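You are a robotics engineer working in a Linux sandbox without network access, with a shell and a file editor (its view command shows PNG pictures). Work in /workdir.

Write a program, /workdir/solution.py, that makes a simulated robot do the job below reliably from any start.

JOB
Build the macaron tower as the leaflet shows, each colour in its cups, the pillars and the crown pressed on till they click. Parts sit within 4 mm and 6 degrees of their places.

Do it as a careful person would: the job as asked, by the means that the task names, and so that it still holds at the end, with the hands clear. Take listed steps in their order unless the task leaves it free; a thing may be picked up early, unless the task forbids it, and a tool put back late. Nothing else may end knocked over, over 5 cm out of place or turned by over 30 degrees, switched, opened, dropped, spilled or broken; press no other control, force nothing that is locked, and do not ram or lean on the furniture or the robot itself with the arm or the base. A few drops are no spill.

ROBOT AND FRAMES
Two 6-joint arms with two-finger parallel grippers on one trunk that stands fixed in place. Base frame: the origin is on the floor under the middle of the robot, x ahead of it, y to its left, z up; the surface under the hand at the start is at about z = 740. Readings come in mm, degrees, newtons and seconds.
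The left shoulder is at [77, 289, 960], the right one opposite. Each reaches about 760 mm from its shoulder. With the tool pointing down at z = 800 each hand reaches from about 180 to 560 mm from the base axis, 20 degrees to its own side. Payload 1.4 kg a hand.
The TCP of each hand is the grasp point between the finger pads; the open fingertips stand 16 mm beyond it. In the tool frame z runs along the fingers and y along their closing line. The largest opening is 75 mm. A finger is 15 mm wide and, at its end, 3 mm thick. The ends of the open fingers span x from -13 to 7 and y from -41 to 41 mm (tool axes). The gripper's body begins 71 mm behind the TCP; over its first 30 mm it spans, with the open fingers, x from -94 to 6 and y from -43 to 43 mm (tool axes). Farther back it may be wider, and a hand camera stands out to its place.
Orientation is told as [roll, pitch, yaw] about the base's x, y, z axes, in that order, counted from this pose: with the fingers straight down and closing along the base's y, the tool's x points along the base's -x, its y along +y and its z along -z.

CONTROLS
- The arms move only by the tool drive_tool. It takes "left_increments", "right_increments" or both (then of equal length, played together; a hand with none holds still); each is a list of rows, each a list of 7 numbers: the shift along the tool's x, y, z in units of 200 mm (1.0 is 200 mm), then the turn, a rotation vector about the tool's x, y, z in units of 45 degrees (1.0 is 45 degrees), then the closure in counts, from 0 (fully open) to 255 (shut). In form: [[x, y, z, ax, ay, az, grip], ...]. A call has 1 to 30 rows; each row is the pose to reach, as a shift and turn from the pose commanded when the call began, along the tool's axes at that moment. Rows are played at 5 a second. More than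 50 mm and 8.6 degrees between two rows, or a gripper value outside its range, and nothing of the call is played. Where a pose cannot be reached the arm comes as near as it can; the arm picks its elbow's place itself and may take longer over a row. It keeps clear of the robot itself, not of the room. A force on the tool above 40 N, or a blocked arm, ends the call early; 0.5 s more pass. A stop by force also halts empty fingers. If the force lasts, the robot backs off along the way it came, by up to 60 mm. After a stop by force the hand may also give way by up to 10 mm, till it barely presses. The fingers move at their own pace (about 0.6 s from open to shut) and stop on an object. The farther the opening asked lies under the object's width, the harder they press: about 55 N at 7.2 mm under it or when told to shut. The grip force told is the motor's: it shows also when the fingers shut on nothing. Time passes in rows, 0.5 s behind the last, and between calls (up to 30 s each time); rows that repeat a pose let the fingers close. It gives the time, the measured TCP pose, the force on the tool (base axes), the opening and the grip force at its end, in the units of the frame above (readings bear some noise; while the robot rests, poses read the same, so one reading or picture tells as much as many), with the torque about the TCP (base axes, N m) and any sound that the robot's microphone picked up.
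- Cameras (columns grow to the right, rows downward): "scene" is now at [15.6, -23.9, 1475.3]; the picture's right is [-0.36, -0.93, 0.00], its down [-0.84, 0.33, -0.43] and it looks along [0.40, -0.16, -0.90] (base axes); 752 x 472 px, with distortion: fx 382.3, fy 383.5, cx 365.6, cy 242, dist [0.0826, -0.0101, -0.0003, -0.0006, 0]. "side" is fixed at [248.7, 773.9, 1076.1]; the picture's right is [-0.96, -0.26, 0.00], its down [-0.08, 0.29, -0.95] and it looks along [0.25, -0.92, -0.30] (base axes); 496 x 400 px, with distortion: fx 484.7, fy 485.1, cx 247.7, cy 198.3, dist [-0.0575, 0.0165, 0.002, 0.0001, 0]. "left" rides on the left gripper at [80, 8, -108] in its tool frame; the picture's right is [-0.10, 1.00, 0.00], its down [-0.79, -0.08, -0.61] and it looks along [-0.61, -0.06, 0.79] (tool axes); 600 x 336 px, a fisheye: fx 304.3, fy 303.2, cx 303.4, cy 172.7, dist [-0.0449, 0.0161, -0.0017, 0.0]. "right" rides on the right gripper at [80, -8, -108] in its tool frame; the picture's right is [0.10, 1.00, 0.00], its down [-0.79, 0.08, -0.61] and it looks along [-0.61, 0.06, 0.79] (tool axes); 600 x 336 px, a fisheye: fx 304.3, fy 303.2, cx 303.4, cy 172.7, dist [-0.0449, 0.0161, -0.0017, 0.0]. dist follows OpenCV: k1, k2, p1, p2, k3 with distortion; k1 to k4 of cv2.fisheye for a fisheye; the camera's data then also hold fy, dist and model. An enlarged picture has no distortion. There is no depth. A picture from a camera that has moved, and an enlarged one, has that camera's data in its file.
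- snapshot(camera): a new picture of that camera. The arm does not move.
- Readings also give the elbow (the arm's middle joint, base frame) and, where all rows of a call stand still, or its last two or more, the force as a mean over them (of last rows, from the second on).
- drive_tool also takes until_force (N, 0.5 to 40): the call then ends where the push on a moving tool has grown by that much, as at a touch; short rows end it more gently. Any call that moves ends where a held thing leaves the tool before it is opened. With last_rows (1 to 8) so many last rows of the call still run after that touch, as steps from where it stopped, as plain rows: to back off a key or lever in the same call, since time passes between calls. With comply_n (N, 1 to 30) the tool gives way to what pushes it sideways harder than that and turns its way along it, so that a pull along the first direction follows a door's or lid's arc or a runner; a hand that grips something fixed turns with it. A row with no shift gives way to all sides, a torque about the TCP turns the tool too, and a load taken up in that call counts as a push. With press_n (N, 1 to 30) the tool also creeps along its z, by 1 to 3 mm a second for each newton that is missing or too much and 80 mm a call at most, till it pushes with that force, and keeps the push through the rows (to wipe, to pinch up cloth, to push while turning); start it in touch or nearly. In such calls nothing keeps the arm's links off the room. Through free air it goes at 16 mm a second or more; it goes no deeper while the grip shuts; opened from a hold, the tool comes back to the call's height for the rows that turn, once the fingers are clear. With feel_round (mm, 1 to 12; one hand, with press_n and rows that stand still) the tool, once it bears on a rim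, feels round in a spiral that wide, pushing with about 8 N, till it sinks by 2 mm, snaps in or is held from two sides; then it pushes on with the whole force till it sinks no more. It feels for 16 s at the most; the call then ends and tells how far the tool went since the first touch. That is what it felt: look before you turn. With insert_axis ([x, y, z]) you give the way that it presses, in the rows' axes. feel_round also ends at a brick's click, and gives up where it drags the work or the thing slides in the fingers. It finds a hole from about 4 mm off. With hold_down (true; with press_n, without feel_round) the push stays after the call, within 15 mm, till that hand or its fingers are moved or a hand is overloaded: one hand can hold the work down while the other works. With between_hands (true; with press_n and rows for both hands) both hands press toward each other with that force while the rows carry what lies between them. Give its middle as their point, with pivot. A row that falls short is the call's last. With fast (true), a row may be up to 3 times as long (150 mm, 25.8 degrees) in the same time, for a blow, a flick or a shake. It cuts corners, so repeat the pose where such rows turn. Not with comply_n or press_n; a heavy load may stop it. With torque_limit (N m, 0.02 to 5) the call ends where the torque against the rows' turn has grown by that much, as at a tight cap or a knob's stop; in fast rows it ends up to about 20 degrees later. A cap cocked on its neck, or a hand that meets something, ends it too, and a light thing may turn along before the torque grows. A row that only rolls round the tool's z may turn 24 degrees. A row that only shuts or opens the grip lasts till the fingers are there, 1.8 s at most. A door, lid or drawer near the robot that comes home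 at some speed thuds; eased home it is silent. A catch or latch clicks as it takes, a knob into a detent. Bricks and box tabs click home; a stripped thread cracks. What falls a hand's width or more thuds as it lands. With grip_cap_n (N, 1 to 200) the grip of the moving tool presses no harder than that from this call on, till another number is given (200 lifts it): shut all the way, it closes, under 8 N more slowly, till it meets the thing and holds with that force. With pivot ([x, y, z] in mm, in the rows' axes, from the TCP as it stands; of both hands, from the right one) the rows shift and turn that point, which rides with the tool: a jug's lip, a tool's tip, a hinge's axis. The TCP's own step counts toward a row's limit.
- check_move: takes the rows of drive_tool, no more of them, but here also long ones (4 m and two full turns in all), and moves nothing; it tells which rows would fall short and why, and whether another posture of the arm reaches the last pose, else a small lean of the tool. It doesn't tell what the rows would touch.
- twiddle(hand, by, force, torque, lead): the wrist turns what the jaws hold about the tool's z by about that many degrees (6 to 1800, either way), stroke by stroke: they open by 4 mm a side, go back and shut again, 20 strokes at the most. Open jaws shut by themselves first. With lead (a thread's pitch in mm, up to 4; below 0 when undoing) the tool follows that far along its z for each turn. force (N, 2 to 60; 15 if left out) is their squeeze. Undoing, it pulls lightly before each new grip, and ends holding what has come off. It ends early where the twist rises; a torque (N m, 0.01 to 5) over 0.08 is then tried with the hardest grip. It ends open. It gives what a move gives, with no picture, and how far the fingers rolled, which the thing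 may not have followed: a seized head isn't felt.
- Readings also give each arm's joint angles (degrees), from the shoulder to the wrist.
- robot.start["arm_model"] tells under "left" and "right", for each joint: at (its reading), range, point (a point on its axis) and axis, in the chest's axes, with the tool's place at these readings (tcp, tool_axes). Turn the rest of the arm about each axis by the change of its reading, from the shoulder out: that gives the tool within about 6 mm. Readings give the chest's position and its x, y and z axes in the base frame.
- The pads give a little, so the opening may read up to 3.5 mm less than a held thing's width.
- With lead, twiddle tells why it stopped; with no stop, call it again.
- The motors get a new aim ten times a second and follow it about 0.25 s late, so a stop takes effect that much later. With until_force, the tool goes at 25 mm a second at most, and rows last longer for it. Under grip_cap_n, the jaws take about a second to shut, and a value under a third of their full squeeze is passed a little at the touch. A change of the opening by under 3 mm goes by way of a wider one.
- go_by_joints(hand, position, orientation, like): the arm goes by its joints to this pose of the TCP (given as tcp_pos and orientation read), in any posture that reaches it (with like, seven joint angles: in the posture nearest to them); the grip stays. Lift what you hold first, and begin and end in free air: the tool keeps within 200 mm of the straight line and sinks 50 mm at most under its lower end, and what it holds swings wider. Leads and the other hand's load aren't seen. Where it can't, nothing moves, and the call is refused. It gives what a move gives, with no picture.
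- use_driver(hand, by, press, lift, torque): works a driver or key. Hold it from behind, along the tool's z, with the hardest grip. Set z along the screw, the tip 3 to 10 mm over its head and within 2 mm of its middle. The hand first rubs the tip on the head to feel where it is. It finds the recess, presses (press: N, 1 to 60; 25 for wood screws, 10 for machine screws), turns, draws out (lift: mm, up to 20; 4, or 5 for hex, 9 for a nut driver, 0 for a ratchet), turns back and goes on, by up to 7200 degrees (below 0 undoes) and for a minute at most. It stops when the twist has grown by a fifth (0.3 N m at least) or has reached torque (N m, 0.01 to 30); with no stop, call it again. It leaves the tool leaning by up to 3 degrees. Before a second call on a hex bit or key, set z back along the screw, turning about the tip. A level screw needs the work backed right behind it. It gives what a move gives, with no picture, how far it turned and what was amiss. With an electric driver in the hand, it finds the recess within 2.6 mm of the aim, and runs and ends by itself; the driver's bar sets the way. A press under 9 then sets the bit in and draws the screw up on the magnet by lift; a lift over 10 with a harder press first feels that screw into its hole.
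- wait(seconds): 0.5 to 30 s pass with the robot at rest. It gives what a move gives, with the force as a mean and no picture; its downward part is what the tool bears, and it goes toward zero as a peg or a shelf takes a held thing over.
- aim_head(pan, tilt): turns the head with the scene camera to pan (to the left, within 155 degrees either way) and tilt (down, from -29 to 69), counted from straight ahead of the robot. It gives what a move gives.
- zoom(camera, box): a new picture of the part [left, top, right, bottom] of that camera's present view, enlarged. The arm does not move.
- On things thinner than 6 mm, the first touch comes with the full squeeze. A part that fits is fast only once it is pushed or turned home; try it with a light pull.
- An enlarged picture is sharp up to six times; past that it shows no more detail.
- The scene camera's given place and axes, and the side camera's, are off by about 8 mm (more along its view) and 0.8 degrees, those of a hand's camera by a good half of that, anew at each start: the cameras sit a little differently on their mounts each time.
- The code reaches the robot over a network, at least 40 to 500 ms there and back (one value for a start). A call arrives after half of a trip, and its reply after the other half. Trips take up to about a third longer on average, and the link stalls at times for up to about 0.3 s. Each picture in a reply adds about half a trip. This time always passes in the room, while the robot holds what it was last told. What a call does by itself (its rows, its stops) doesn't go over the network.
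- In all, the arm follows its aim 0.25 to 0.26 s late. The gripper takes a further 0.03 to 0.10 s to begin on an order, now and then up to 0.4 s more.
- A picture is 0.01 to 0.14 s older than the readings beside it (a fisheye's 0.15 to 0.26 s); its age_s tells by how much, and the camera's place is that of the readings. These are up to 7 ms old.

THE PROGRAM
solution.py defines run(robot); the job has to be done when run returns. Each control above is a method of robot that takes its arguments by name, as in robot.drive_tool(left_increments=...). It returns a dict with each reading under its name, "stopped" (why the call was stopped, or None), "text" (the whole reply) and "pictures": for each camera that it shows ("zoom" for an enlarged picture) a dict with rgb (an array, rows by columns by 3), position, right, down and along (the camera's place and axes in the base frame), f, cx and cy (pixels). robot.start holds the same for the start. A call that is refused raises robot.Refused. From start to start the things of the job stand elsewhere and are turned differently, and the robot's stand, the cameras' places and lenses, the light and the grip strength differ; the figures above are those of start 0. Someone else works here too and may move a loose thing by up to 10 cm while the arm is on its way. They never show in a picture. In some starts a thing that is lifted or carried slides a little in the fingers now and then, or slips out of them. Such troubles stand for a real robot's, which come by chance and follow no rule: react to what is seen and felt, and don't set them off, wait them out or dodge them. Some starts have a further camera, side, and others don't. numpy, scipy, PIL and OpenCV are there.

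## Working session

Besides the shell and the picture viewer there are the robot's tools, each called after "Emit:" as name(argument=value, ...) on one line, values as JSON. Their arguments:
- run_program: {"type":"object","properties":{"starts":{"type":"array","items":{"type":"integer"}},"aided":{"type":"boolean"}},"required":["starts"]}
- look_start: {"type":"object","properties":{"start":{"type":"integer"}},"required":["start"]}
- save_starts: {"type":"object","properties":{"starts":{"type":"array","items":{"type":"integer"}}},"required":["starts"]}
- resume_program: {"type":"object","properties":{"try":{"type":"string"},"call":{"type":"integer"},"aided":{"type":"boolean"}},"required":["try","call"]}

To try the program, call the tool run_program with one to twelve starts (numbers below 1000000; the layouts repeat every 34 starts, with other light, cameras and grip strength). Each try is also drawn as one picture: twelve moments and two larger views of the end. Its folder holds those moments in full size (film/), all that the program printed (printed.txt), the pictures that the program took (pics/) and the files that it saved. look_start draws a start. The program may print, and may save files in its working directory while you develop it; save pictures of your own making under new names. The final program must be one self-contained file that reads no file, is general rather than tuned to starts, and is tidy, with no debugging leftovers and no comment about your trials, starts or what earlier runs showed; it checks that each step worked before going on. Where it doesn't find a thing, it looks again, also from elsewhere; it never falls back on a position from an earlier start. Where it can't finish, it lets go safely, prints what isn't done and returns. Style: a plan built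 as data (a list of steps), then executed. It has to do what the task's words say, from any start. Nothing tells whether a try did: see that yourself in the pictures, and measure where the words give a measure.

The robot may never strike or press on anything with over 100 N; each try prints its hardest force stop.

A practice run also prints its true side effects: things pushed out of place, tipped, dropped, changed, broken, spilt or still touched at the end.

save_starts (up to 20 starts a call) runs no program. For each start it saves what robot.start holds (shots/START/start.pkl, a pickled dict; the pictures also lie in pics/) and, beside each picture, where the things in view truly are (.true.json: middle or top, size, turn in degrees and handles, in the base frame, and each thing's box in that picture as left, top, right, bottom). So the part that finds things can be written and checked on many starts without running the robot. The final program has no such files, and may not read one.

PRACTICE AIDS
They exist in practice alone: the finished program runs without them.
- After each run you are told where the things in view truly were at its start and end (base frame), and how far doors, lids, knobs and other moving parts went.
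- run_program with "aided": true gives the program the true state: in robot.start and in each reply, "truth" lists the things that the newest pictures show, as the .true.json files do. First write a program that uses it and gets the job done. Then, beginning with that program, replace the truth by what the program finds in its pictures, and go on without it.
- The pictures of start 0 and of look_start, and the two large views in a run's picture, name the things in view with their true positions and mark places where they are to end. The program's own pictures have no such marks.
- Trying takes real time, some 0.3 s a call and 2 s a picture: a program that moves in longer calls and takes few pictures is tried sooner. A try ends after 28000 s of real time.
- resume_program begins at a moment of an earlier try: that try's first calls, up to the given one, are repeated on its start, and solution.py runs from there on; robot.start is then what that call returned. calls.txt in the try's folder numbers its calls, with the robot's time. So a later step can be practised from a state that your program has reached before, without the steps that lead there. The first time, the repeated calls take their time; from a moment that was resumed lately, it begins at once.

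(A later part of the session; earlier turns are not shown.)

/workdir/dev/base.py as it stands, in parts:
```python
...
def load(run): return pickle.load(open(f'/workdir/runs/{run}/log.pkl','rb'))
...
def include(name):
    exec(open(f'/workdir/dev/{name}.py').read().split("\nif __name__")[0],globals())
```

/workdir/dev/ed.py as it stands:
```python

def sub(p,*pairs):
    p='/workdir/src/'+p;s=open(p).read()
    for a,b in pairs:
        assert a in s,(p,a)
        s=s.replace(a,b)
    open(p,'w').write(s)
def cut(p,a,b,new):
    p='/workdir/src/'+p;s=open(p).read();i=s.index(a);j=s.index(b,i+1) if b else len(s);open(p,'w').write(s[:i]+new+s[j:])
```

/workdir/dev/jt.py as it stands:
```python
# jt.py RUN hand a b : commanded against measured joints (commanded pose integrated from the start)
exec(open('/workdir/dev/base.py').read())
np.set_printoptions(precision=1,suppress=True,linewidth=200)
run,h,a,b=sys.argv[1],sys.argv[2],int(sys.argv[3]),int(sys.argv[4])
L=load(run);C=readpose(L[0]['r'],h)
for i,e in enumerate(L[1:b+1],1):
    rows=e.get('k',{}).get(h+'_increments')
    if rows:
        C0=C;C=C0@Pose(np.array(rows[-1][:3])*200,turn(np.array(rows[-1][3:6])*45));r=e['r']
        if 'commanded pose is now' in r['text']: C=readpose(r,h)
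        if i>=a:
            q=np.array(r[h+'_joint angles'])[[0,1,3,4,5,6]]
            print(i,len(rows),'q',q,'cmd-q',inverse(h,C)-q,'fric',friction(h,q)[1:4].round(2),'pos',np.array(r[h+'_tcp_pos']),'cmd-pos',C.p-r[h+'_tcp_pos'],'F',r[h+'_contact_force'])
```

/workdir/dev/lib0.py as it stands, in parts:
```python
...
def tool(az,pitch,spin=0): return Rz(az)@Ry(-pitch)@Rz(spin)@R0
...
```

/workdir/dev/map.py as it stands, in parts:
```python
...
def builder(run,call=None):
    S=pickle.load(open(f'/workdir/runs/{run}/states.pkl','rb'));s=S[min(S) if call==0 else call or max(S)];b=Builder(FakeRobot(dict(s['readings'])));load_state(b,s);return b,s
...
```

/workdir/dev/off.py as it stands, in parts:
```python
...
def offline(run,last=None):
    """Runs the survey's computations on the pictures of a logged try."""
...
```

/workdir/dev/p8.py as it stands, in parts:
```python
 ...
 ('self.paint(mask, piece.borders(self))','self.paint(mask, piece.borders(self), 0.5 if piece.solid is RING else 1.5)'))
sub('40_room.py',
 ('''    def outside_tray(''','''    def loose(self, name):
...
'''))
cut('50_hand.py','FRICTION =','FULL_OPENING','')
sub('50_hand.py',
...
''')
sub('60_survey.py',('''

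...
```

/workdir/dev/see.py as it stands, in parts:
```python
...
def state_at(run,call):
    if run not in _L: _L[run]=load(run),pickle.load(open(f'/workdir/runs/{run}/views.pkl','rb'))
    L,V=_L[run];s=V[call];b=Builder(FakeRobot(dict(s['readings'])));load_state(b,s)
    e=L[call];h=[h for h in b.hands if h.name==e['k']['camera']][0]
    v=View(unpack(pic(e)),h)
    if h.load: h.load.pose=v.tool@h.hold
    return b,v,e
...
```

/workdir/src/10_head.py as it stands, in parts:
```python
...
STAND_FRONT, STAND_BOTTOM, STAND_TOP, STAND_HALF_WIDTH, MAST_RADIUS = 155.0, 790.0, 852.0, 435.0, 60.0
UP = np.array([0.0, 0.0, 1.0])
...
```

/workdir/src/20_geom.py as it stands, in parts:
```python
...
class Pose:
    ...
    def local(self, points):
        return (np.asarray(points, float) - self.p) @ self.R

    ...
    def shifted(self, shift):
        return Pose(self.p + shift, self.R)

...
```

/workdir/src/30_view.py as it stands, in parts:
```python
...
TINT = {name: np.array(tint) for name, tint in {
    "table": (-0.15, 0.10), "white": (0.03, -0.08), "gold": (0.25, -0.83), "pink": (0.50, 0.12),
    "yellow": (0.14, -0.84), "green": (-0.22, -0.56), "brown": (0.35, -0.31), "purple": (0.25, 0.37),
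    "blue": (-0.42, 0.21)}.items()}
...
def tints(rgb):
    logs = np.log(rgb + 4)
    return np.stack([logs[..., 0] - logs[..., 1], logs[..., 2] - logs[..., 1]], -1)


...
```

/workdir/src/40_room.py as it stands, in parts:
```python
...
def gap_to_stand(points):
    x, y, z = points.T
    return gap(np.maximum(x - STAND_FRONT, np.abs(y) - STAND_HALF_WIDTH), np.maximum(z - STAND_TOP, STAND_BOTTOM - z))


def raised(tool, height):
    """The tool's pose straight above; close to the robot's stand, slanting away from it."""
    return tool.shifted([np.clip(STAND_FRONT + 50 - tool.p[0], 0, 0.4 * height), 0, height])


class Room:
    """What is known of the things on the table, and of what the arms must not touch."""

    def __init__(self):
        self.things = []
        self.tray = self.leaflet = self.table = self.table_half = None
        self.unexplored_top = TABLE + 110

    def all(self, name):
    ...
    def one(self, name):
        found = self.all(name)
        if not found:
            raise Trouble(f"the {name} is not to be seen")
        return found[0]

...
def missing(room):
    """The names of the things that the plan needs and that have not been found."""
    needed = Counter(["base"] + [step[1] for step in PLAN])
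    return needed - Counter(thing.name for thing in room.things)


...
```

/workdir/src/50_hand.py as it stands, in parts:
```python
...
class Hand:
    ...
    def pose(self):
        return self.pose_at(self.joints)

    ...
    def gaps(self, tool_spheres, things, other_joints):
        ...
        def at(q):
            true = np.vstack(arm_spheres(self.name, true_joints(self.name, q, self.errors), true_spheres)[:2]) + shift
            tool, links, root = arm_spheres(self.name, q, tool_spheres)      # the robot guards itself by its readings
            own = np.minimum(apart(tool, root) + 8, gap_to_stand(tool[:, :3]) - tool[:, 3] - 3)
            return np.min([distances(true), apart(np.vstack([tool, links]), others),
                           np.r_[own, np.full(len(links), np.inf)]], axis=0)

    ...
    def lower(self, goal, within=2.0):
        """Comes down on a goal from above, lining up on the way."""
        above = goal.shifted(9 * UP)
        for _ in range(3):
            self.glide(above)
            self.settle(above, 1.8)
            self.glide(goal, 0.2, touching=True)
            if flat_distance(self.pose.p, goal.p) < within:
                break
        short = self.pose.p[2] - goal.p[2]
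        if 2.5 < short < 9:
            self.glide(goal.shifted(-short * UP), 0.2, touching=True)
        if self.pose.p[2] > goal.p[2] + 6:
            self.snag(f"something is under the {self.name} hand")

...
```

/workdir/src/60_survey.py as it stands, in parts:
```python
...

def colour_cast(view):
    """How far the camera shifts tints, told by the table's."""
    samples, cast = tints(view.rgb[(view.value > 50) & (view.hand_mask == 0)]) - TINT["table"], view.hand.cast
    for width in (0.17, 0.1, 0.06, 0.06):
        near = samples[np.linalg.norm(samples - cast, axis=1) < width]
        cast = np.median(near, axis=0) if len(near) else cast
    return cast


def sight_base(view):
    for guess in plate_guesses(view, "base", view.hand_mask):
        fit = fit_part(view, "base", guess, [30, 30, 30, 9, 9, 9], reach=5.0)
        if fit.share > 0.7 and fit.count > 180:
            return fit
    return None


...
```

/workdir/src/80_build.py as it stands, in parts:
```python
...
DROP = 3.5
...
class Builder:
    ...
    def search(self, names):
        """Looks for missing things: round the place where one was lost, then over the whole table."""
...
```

```bash
cd /workdir; python3 dev/jt.py 033_start26 right 94 105; python3 dev/jt.py 033_start26 right 148 162; python3 dev/jt.py 033_start14 right 50 66;python3 dev/see.py 033_start26 95 149 033_start14 51 69 70 
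```

```text
94 15 q [24.5 66.  41.2 52.1 91.4  0.6] cmd-q [ 0.8  2.9 -1.7 -7.4 -2.9 -0.6] fric [1.  0.4 0.3] pos [567.9 -72.1 811.9] cmd-pos [ 21.2  27.1 -10.9] F [-9.8, -4.0, 4.9]
96 5 q [25.6 67.3 39.  52.2 90.6  1.4] cmd-q [ 0.5  2.2 -0.7 -8.  -2.1 -0.4] fric [1.  0.4 0.3] pos [567.5 -57.9 810.5] cmd-pos [22.7 23.  -8.8] F [-6.5, -4.1, 4.4]
97 10 q [26.4 67.3 41.9 49.4 90.4  1.7] cmd-q [ -0.3   4.8   1.1 -11.5  -2.2  -1.2] fric [1.  0.4 0.3] pos [562.7 -50.5 798. ] cmd-pos [ 23.5  14.2 -40.2] F [-10.6, -4.4, 13.8]
98 5 q [26.  68.9 38.2 52.1 89.3  1.7] cmd-q [-0.3  1.   0.1 -8.2 -1.1 -1.2] fric [1.  0.4 0.3] pos [563.8 -50.3 800.2] cmd-pos [28.1 12.2 -1.5] F [-10.2, -4.1, 4.4]
100 5 q [25.7 69.4 37.  53.  88.3  1.3] cmd-q [-0.5  0.5  0.4 -8.7 -0.3 -1.5] fric [1.  0.4 0.3] pos [563.9 -50.8 800.9] cmd-pos [32.4  9.1  2.4] F [-7.7, -2.7, 4.3]
101 11 q [25.8 67.6 41.3 50.  88.7  1.2] cmd-q [ -0.8   4.7   1.2 -12.   -0.   -1.6] fric [1.  0.4 0.3] pos [563.  -51.1 798.1] cmd-pos [ 30.1   3.7 -39.5] F [-11.3, -3.2, 15.5]
102 5 q [25.8 68.9 38.3 52.2 88.5  1. ] cmd-q [-0.8  1.2 -0.6 -8.1  0.2 -1.4] fric [1.  0.4 0.3] pos [563.6 -51.2 800.1] cmd-pos [33.4  5.6 -0.7] F [-8.4, -1.4, 4.1]
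104 5 q [25.6 69.1 37.8 52.6 88.1  0.8] cmd-q [-0.8  1.  -0.3 -8.7  0.5 -1.5] fric [1.  0.4 0.3] pos [563.7 -51.5 800.5] cmd-pos [36.1  4.3  0.3] F [-5.6, -0.8, 5.4]
105 11 q [25.7 67.4 41.8 49.6 88.1  0.7] cmd-q [ -1.    4.9   0.5 -12.    0.6  -1.5] fric [1.  0.4 0.3] pos [562.9 -51.6 798.2] cmd-pos [ 33.9   1.6 -38.6] F [-10.6, -1.2, 16.4]
148 16 q [24.6 51.  75.3 19.1 90.8  1.2] cmd-q [  0.6   3.6  -1.  -10.4  -2.8  -0.5] fric [0.9 0.4 0.4] pos [568.2 -68.5 806.3] cmd-pos [25.6 26.9 -7.8] F [-12.7, -6.5, 10.8]
150 6 q [25.2 51.3 75.1 18.9 91.6  1.3] cmd-q [  0.8   3.4  -0.8 -10.2  -2.9  -0.5] fric [0.9 0.4 0.4] pos [567.7 -64.6 804.9] cmd-pos [23.7 28.2 -6.7] F [-14.7, -7.0, 10.4]
151 12 q [26.  51.9 75.1 18.2 94.3  1.6] cmd-q [ -0.    7.    0.1 -14.7  -5.6  -0.8] fric [0.9 0.4 0.4] pos [568.7 -64.8 801.6] cmd-pos [ 22.6  28.3 -39.7] F [-22.9, -8.4, 23.9]
152 12 q [ 29.8  63.   51.7  34.5 109.2  28.7] cmd-q [ 0.   0.8  0.9 -0.7  0.3  0.4] fric [0.9 0.4 0.4] pos [590.4 -36.4 807.4] cmd-pos [ -3.   -1.7 -11.9] F [0.0, 0.0, 0.1]
154 7 q [ 29.7  64.9  55.6  27.7 109.2  29.2] cmd-q [-0.4  1.5  0.3  0.2  0.3  0.1] fric [0.9 0.4 0.4] pos [592.3 -36.  776.1] cmd-pos [ -4.3  -8.3 -16.8] F [-3.2, -0.5, 1.7]
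155 4 q [ 29.7  65.2  55.1  28.2 109.2  29.1] cmd-q [-0.4  1.5 -0.1  0.7  0.4 -0.3] fric [1.  0.4 0.4] pos [592.1 -35.9 775.5] cmd-pos [ -3.7  -8.8 -14.5] F [-3.5, -1.3, 1.3]
156 4 q [ 29.7  65.2  55.5  27.9 109.2  29.1] cmd-q [-0.4  1.6  0.3  1.1  0.4 -0.3] fric [0.9 0.4 0.4] pos [591.1 -36.1 773.8] cmd-pos [ -7.  -10.9 -18.3] F [-1.0, 1.4, 2.5]
157 3 q [ 29.8  65.4  55.   28.4 109.2  29.1] cmd-q [-0.5  1.3 -0.1  0.5  0.4 -0.3] fric [1.  0.4 0.4] pos [591.1 -36.  773.9] cmd-pos [ -2.9  -8.6 -13.3] F [-3.4, -1.3, 1.2]
158 3 q [ 29.8  65.6  55.   28.6 109.2  29.1] cmd-q [-0.5  1.1  0.8  0.3  0.4 -0.3] fric [1.  0.4 0.4] pos [589.9 -36.8 771.5] cmd-pos [ -5.5  -9.8 -15.3] F [-4.0, -0.2, 1.4]
159 5 q [ 29.9  66.   56.   26.5 109.4  29.1] cmd-q [-0.6  1.6  0.1  0.5  0.2 -0.3] fric [1.  0.4 0.4] pos [590.8 -35.  765.4] cmd-pos [ -3.9 -10.1 -16.9] F [-1.1, 1.0, 2.4]
160 4 q [ 29.8  65.7  55.2  28.9 109.3  29.1] cmd-q [-0.5 -0.9 -0.3  0.   0.3 -0.3] fric [0.9 0.4 0.4] pos [588.  -38.3 769.3] cmd-pos [ 6.  -2.9 10.9] F [1.2, 3.3, -1.9]
161 3 q [ 29.7  65.7  54.8  28.8 109.4  29.1] cmd-q [-0.4 -1.   0.1 -0.8  0.2 -0.3] fric [1.  0.4 0.4] pos [590.6 -37.9 772.4] cmd-pos [ 6.4 -1.5  9.7] F [0.4, 0.0, -0.4]
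162 3 q [ 29.7  65.1  56.   27.9 109.1  29. ] cmd-q [-0.4 -0.4 -0.2  0.2 -0.1 -0.2] fric [0.9 0.4 0.4] pos [589.6 -37.9 771.7] cmd-pos [ 2.9 -1.9  5.1] F [0.5, 0.4, -0.4]
50 12 q [  6.3  23.8 122.1  68.   87.   10.9] cmd-q [ 0.2  0.3  0.3 -0.3 -0.3  0.1] fric [0.5 0.3 0.4] pos [ 201.3 -267.4  857.4] cmd-pos [-1.2  1.3 -1.5] F [-0.6, -1.4, 0.2]
52 13 q [  7.   28.8 129.   56.2  86.6  11.5] cmd-q [ 0.8  3.9  3.6 -7.7 -0.8  0.6] fric [0.5 0.3 0.4] pos [ 182.8 -266.2  812.8] cmd-pos [-13.2   2.9 -27.2] F [0.6, -0.1, 1.2]
53 9 q [  6.7  23.9 122.4  67.7  86.7  11.1] cmd-q [ 0.4  1.6  4.2 -6.6 -0.4  0.3] fric [0.5 0.3 0.4] pos [ 199.9 -265.5  856.1] cmd-pos [ -9.6   1.1 -23. ] F [0.4, -0.1, -1.8]
55 12 q [  7.   28.2 128.9  56.9  86.1  11.5] cmd-q [  1.3   9.6   6.3 -16.   -1.1   1.1] fric [0.5 0.3 0.4] pos [ 182.3 -265.1  816. ] cmd-pos [-24.3   3.7 -57.5] F [0.7, 0.5, 0.6]
56 9 q [  6.6  23.8 122.   68.5  86.2  11.1] cmd-q [  0.9   5.1   8.5 -14.6  -0.6   0.7] fric [0.5 0.3 0.4] pos [ 200.2 -264.2  859.2] cmd-pos [-21.3   1.7 -52.6] F [-0.3, -0.4, -1.8]
58 7 q [  0.5  14.5 128.8  61.6  83.1  19.8] cmd-q [ -0.    5.3  10.1 -16.3  -0.6   0.7] fric [0.5 0.3 0.3] pos [ 202.6 -264.2  857.2] cmd-pos [-22.2   2.3 -54.9] F [1.4, 0.5, -0.6]
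59 13 q [  0.4  18.3 135.7  51.1  83.2  19.8] cmd-q [  0.1  17.4  10.5 -28.1  -0.2   0.2] fric [0.5 0.3 0.3] pos [ 185.6 -264.6  819.2] cmd-pos [-37.    0.4 -89.5] F [0.1, 0.0, 0.6]
60 9 q [  0.2  14.  127.9  63.4  83.2  19.6] cmd-q [  0.2   9.8  14.4 -25.4  -0.1   0.4] fric [0.5 0.3 0.3] pos [ 203.4 -265.2  863.5] cmd-pos [-34.3   1.  -85. ] F [0.2, -0.3, -1.8]
62 9 q [ 13.   16.4 125.9  63.6  91.2   4.3] cmd-q [  2.8  11.1  13.4 -24.7  -0.8   2.4] fric [0.5 0.3 0.3] pos [ 203.8 -267.4  858.8] cmd-pos [-36.4   2.1 -86.9] F [-2.3, -1.0, 0.6]
63 13 q [ 14.8  24.6 137.3  43.7  90.6   5.8] cmd-q [  3.4  20.    6.8 -26.9  -1.7   3.6] fric [0.5 0.3 0.3] pos [ 175.1 -266.8  787.9] cmd-pos [-37.9   3.2 -89.2] F [0.7, -0.8, 0.9]
64 6 q [ 14.9  26.7 137.3  41.8  90.5   6. ] cmd-q [  3.4  20.4   6.  -26.7  -1.7   3.5] fric [0.5 0.3 0.3] pos [ 174.5 -266.1  779.7] cmd-pos [-36.4   3.1 -89.8] F [-0.4, -0.1, 1.1]
65 3 q [ 14.7  27.  137.4  41.7  90.6   5.9] cmd-q [  3.1  20.1   6.1 -26.6  -1.5   2.8] fric [0.5 0.3 0.3] pos [ 174.2 -267.1  779. ] cmd-pos [-36.6   1.6 -88.8] F [-0.4, 0.5, 1.0]
66 14 q [ 13.   16.9 125.8  63.2  91.2   4.5] cmd-q [  2.3   9.6  13.8 -24.3  -0.8   2.2] fric [0.5 0.3 0.3] pos [ 205.1 -266.6  856.9] cmd-pos [-36.2   0.4 -83.5] F [-0.2, 0.7, -2.2]
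```

View /workdir/dev/t.png

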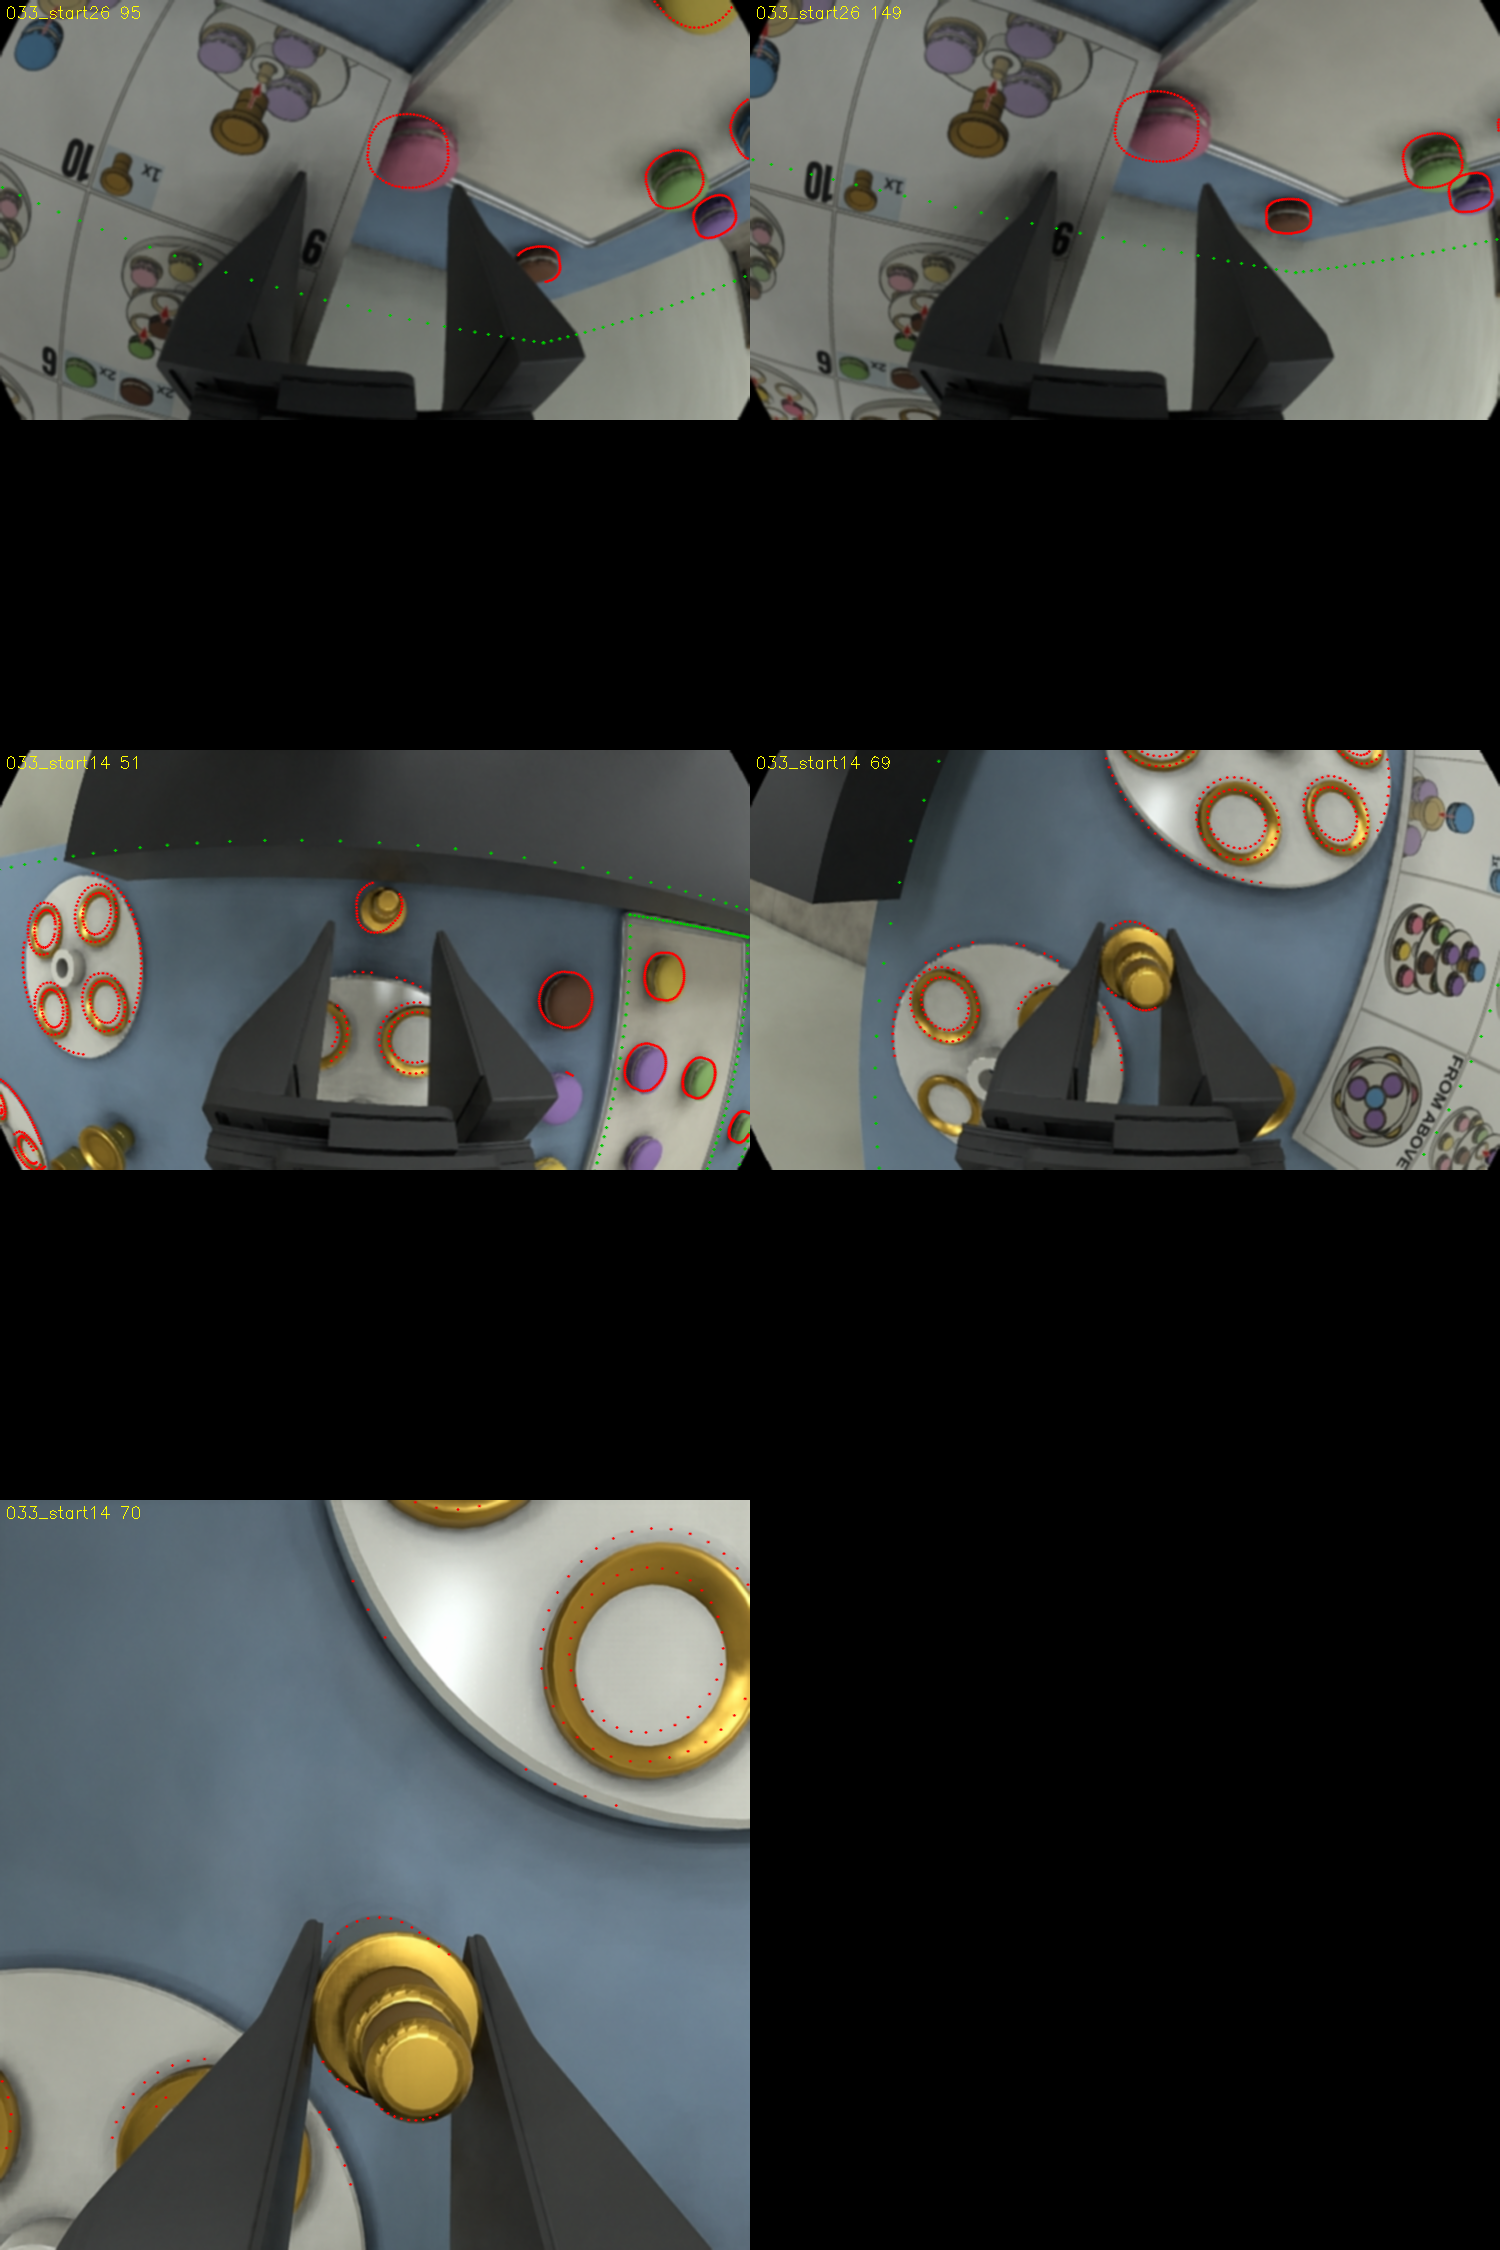

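```bash
cd /workdir; cat dev/off.py | head -40; cat > dev/y16.py <<'E'
exec(open('/workdir/dev/base.py').read());include('see')
def new_cast(view):
    samples = tints(view.rgb[(view.value > 50) & (view.hand_mask == 0)])
    steps = np.arange(-0.2, 0.201, 0.01)
    counts = [cv2.GaussianBlur(np.histogram2d(*(samples - TINT[name]).T, bins=(steps, steps))[0], (0, 0), 2.5) for name in ("table", "white")]
    cast = steps[list(np.unravel_index(np.argmax(counts[0] * np.sqrt(counts[1])), counts[0].shape))] + 0.005
    return cast
rows=[]
for f in sorted(glob.glob('/workdir/runs/0[23]*/views.pkl')):
    run=f.split('/')[-2];V=pickle.load(open(f,'rb'));L=load(run);_L[run]=L,V
    calls=sorted(V)
    if calls[0]>8: continue
    for h in('right','left'):
        cs=[c for c in calls if c<50 and c<len(L) and L[c]['c']=='snapshot' and L[c]['k']['camera']==h]
        if not cs: continue
        est=[]
        for c in cs:
            b,v,e=state_at(run,c);est.append(new_cast(v))
        old=V[calls[min(len(calls)-1,30)]]['hands'][h]['cast'];est=np.array(est);med=np.median(est,0)
        rows.append(med)
        bad=np.linalg.norm(est-med,axis=1)
        if np.linalg.norm(old-med)>.03 or bad.max()>.05: print(run,h,'old',old,'first',est[0],'med',med,'worst %.2f n>0.05: %d/%d'%(bad.max(),(bad>.05).sum(),len(bad)),flush=True)
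    _L.clear()
rows=np.array(rows);print(len(rows),rows.mean(0),rows.std(0),rows.min(0),rows.max(0))
E
python3 dev/y16.py
```

```text
exec(open('/workdir/dev/rp.py').read())
def unpack(p): return {**p,'rgb':cv2.imdecode(np.frombuffer(p['rgb'],'u1'),1)} if isinstance(p['rgb'],bytes) else p
def offline(run,last=None):
    """Runs the survey's computations on the pictures of a logged try."""
    L=load(run);rd=dict(L[0]['r']);room=Room();H={h:Hand(None,h,rd,room) for h in SIDE};H['left'].other,H['right'].other=H['right'],H['left']
    views=[];shots=[];S=[];seen=set()
    for i,e in enumerate(L[1:],1):
        rd.update({k:v for k,v in e['r'].items() if k.startswith(('left_','right_'))})
        if e['c'] in('zoom','snapshot'):
            h=e['k']['camera'];hand=H[h];v=View(unpack(list(e['r']['pictures'].values())[0]),hand);v.call=i
            if e['k'].get('box')==FINGER_BOX and h not in seen: hand.mount,err=fit_mount(v,hand.mount)
            elif e['c']=='snapshot' and (last is None or i<=last):
                if h not in seen: hand.cast=colour_cast(v);seen.add(h)
                views.append(v);f=sight_base(v)
                if f:
                    if not room.things: room.things.append(Thing('base',Pose([*f.pose.p[:2],TABLE],about_z(f.pose.yaw))))
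                    S.append((v,room.things[0],f));calibrate(room,S,views) if sum(s[0].hand is hand for s in S) in(1,5) else 0
            else: shots.append(v)
    calibrate(room,S,views)
    map_out(room,views);S=list(sightings_of(room,views))
    for v in shots: v.place()
    return room,H,views,shots,S
def versus(room,s):
    T=truth(s);P=[(min((t for t in room.things if t.name==n),key=lambda t:flat_distance(t.pose.p,p.p)).pose.p,p.p,n) for n,p in T if room.all(n)]
    A,B=np.array([p[0] for p in P]),np.array([p[1] for p in P])
    x=least_squares(lambda x:((A-A.mean(0))@about_z(x[2]).T+A.mean(0)+[x[0],x[1],0]-B)[:,:2].ravel(),np.zeros(3),loss='soft_l1')
    return x.x,x.fun.reshape(-1,2),[p[2] for p in P]Traceback (most recent call last):
  File "/workdir/dev/y16.py", line 10, in <module>
    run=f.split('/')[-2];V=pickle.load(open(f,'rb'));L=load(run);_L[run]=L,V
                                                       ~~~~^^^^^
  File "<string>", line 6, in load
FileNotFoundError: [Errno 2] No such file or directory: '/workdir/runs/021_start16/log.pkl'
```

```bash
cd /workdir; sed -i "s#    run=f.split('/')\[-2\];V=#    if not os.path.exists(f.replace('views','log')): continue\n    run=f.split('/')[-2];V=#" dev/y16.py; python3 dev/y16.py
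```

```text
033_start26 left old [ 0.07 -0.14] first [-0.09  0.06] med [-0.09  0.06] worst 0.01 n>0.05: 0/10
125 [ 0.   -0.02] [0.03 0.03] [-0.09 -0.14] [0.11 0.06]
```

```bash
cd /workdir/dev; cat > x.py <<'E'
from ed import *
cut('60_survey.py','def colour_cast(view):','def sight_base(view):','''def colour_cast(view):
    """How far the camera shifts tints: the shift at which there is much both of the table's and of white."""
    samples, bins = tints(view.rgb[(view.value > 50) & (view.hand_mask == 0)]), np.linspace(-0.2, 0.2, 81)
    table, white = (cv2.GaussianBlur(np.histogram2d(*(samples - TINT[name]).T, (bins, bins))[0], (0, 0), 5)
                    for name in ("table", "white"))
    cast = bins[list(np.unravel_index(np.argmax(table * np.sqrt(white)), table.shape))]
    offsets = samples - TINT["table"]
    return np.median(offsets[np.linalg.norm(offsets - cast, axis=1) < 0.07], axis=0)


''')
cut('40_room.py','def raised(tool, height):','class Room:','''def raised(tool, height):
    """The tool's pose straight above; close to the robot's stand, slanting away from it."""
    return tool.shifted([np.clip(STAND_FRONT + 20 + 0.5 * height - tool.p[0], 0, 0.6 * height), 0, height])


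''')
sub('50_hand.py',("gap_to_stand(tool[:, :3]) - tool[:, 3] - 3)","gap_to_stand(tool[:, :3]) - tool[:, 3] - 8)"),("above = goal.shifted(9 * UP)","above = raised(goal, 9)"))
E
python3 x.py; cd ..; cat > dev/y17.py <<'E'
exec(open('/workdir/dev/base.py').read());include('map')
for run in sys.argv[1:]:
    b,s=builder(run,0);room,H,views,shots,S=offline(run,min(pickle.load(open(f'/workdir/runs/{run}/states.pkl','rb'))) if 0 else 45)
    for r in b.room,room:
        B=r.one('base').pose
        print(run,'leaflet',r.leaflet.p[:2],'%.1f'%r.leaflet.yaw,'base in leaflet',r.leaflet.local(B.p)[:2],'tray',r.tray.p[:2],'%.1f'%r.tray.yaw,'table',r.table.p[:2],r.table_half,'%.1f'%r.table.yaw,dict(missing(r)))
E
python3 dev/y17.py 033_start26; python3 dev/pl.py 031_start14:0; python3 - <<'E'
exec(open('/workdir/dev/base.py').read());include('map')
np.set_printoptions(precision=0)
for f in sorted(glob.glob('/workdir/runs/03[13]*/states.pkl')):
    b,s=builder(f.split('/')[-2],0);r=b.room
    print(f.split('/')[-2],r.leaflet.local(r.one('base').pose.p)[:2],'%.1f'%r.leaflet.yaw,'tray',r.leaflet.local(r.tray.p)[:2],'%.1f'%(r.tray.yaw-r.leaflet.yaw),'table',r.leaflet.local(r.table.p)[:2],r.table_half,'%.1f'%(r.table.yaw-r.leaflet.yaw))
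E
```

```text
033_start26 leaflet [927.  82.] -0.5 base in leaflet [-507.6  -334.55] tray [ 450. -896.] 1.5 table [ 523.5 -122. ] [403.5 669. ] 0.0 {}
033_start26 leaflet [ 561. -290.] 1.5 base in leaflet [-141.71   48.3 ] tray [438.  58.] 1.0 table [ 484.86 -241.31] [269.23 543.66] 1.6 {}
031_start14:0
    carry long pillar [ 172. -270.] 116 right lean 36 tilt 0 cost 23 -> [ 299. -456.] 285
    24 s
031_start10 [-142.   61.] -0.5 tray [-114.  353.] -0.5 table [-73.  50.] [269. 546.] 0.1
031_start13 [-137.   53.] 1.0 tray [-114.  371.] -0.5 table [-71.  67.] [270. 544.] -0.5
031_start14 [-122.   46.] 1.5 tray [-89. 368.] -1.5 table [-51.  66.] [262. 541.] -1.5
031_start15 [-141.   49.] -0.5 tray [-114.  353.] -0.5 table [-73.  50.] [268. 545.] 0.1
031_start17 [-148.   54.] -0.5 tray [-117.  359.] 0.0 table [-83.  57.] [273. 546.] 0.7
031_start23 [-225.   93.] -1.0 tray [-111.  355.] -0.5 table [-75.  53.] [271. 548.] 0.0
031_start29 [-123.   44.] -1.0 tray [-108.  355.] 1.0 table [-71.  53.] [274. 543.] 1.0
031_start4 [-133.   45.] 1.0 tray [-111.  344.] 0.0 table [-76.  43.] [272. 545.] 0.7
031_start5 [-132.   18.] 2.5 tray [-114.  353.] -1.0 table [-74.  53.] [269. 543.] -0.3
031_start7 [-140.   52.] 0.5 tray [-93. 343.] 0.5 table [-50.  43.] [268. 545.] 0.2
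031_start8 [-132.   36.] 0.5 tray [-120.  346.] 0.5 table [-78.  45.] [269. 551.] 0.5
031_start9 [-173.  118.] -1.0 tray [-127.  400.] -1.5 table [-62. 104.] [267. 543.] 1.0
033_start10 [-142.   63.] 0.5 tray [-114.  355.] -0.5 table [-72.  52.] [267. 546.] -0.5
033_start14 [-123.   45.] 1.0 tray [-93. 368.] -1.0 table [-53.  65.] [261. 542.] -1.0
033_start17 [-149.   56.] 0.5 tray [-114.  361.] -0.5 table [-85.  57.] [275. 545.] -0.1
033_start18 [-152.   59.] 1.0 tray [-117.  353.] 0.0 table [-75.  53.] [269. 546.] 0.1
033_start19 [-142.   51.] 2.0 tray [-114.  355.] -0.5 table [-73.  50.] [271. 550.] -0.0
033_start20 [-142.   46.] -1.5 tray [-117.  351.] 0.0 table [-74.  49.] [269. 545.] 0.2
033_start22 [-141.   51.] 2.0 tray [-113.  364.] -1.0 table [-85.  61.] [275. 544.] -0.0
033_start23 [-227.   96.] -0.5 tray [-111.  359.] -0.5 table [-76.  55.] [271. 549.] -0.3
033_start25 [-184.   87.] -0.5 tray [-114.  353.] -0.5 table [-75.  54.] [268. 546.] -0.1
033_start26 [-508. -335.] -0.5 tray [-468. -982.] 2.0 table [-402. -208.] [404. 669.] 0.5
033_start29 [-122.   46.] -0.5 tray [-108.  356.] 0.5 table [-72.  53.] [276. 543.] 0.5
033_start5 [-129.   16.] 2.0 tray [-111.  352.] -0.5 table [-75.  53.] [271. 543.] 0.4
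```

```bash
cd /workdir; python3 - <<'E'
import glob,re,numpy as np
from collections import Counter
n=Counter()
for f in sorted(glob.glob('runs/0[23]*/notes.txt')):
    name=None;out=[]
    for l in open(f):
        m=re.search(r' take ([a-z ]+) \[.*(left|right) lean (\d+)',l)
        if m: name=m[1];lean=m[3];n[name if name.split()[-1] in('pillar','tier','crown') else 'mac']+=1
        if '  load [' in l:
            v=np.array(l.split('load [')[1].strip(' ]\n').split(),float)
            if np.abs(v[:3]).max()>4 or np.abs(v[3:5]).max()>8: out.append(f'{l.split()[0]}{name} L{lean} {v[:3].round().astype(int).tolist()}{v[3:].round().astype(int).tolist()}')
        if 'left the tool' in l and '>>' in l: out.append(f'{l.split()[0]}{name} L{lean} DROP')
    if out: print(f.split('/')[1],' | '.join(out))
print(n)
E
```

```text
020_start31 [59]pink L10 [-6, 0, -3][0, -2, 0] | [77]yellow L30 [5, 0, 7][0, 3, 0] | [297]brown L38 [5, 0, 6][0, 3, -1]
020_start8 [278]green L30 DROP | [354]brown L0 [-3, 0, -5][0, 0, 0]
022_start27 [165]yellow L30 [-7, 0, -5][0, 1, -1]
022_start6 [233]yellow L30 [4, 0, 6][0, 3, 0]
024_start29 [150]yellow L0 DROP
029_start16 [672]blue L10 [-3, 0, -6][0, 3, 0]
029_start27 [168]yellow L30 [-10, 0, -4][0, 5, -3]
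029_start29 [319]large tier L0 [0, 0, 8][0, 0, 0]
030_start12 [572]blue L0 [1, 0, 7][0, -1, 0]
030_start21 [605]blue L10 [-4, 0, -9][0, 4, 2]
030_start29 [305]large tier L0 [0, 0, 5][0, 0, 0] | [430]green L49 [-6, 0, -2][0, 0, 0] | [514]small tier L38 [3, 0, 5][0, 0, 0] | [655]blue L30 [0, -1, -5][1, -7, -6]
031_start13 [327]small tier L30 [-1, -1, -4][-9, 1, -19]
031_start15 [239]long pillar L0 [3, 1, -7][-1, 1, 0]
031_start17 [99]pink L30 [-5, 0, -4][0, 0, 2]
031_start29 [154]pink L30 [-2, 0, 11][0, 19, -1] | [791]blue L30 [0, -1, -6][1, -6, -6]
031_start7 [219]green L0 [-3, 0, -6][0, -3, 0]
031_start8 [150]pink L0 [0, 0, 10][0, -1, 0]
033_start14 [186]pink L30 [0, 0, -1][0, 12, 1]
033_start17 [335]yellow L0 [-2, 0, -4][0, 0, 0]
033_start18 [71]yellow L0 DROP | [295]green L45 [5, 0, 3][0, 2, 0]
033_start19 [135]pink L30 [6, 0, -12][0, 0, 0] | [290]brown L30 [0, 0, 2][0, 13, -2] | [429]purple L0 [-3, -1, 9][0, 14, -1]
033_start22 [165]yellow L45 [-4, 0, -1][0, 2, 0]
033_start23 [78]yellow L0 DROP
033_start25 [107]pink L0 DROP
033_start29 [503]small tier L20 [1, 0, 5][0, 1, 0] | [523]purple L20 [-2, 0, 12][0, 17, -5] | [771]purple L20 [-7, 0, 5][0, 19, -1]
033_start5 [246]large tier L0 [1, 0, 6][0, 0, 1]
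Counter({'mac': 926, 'small tier': 55, 'long pillar': 48, 'large tier': 43, 'short pillar': 33, 'crown': 29})
```

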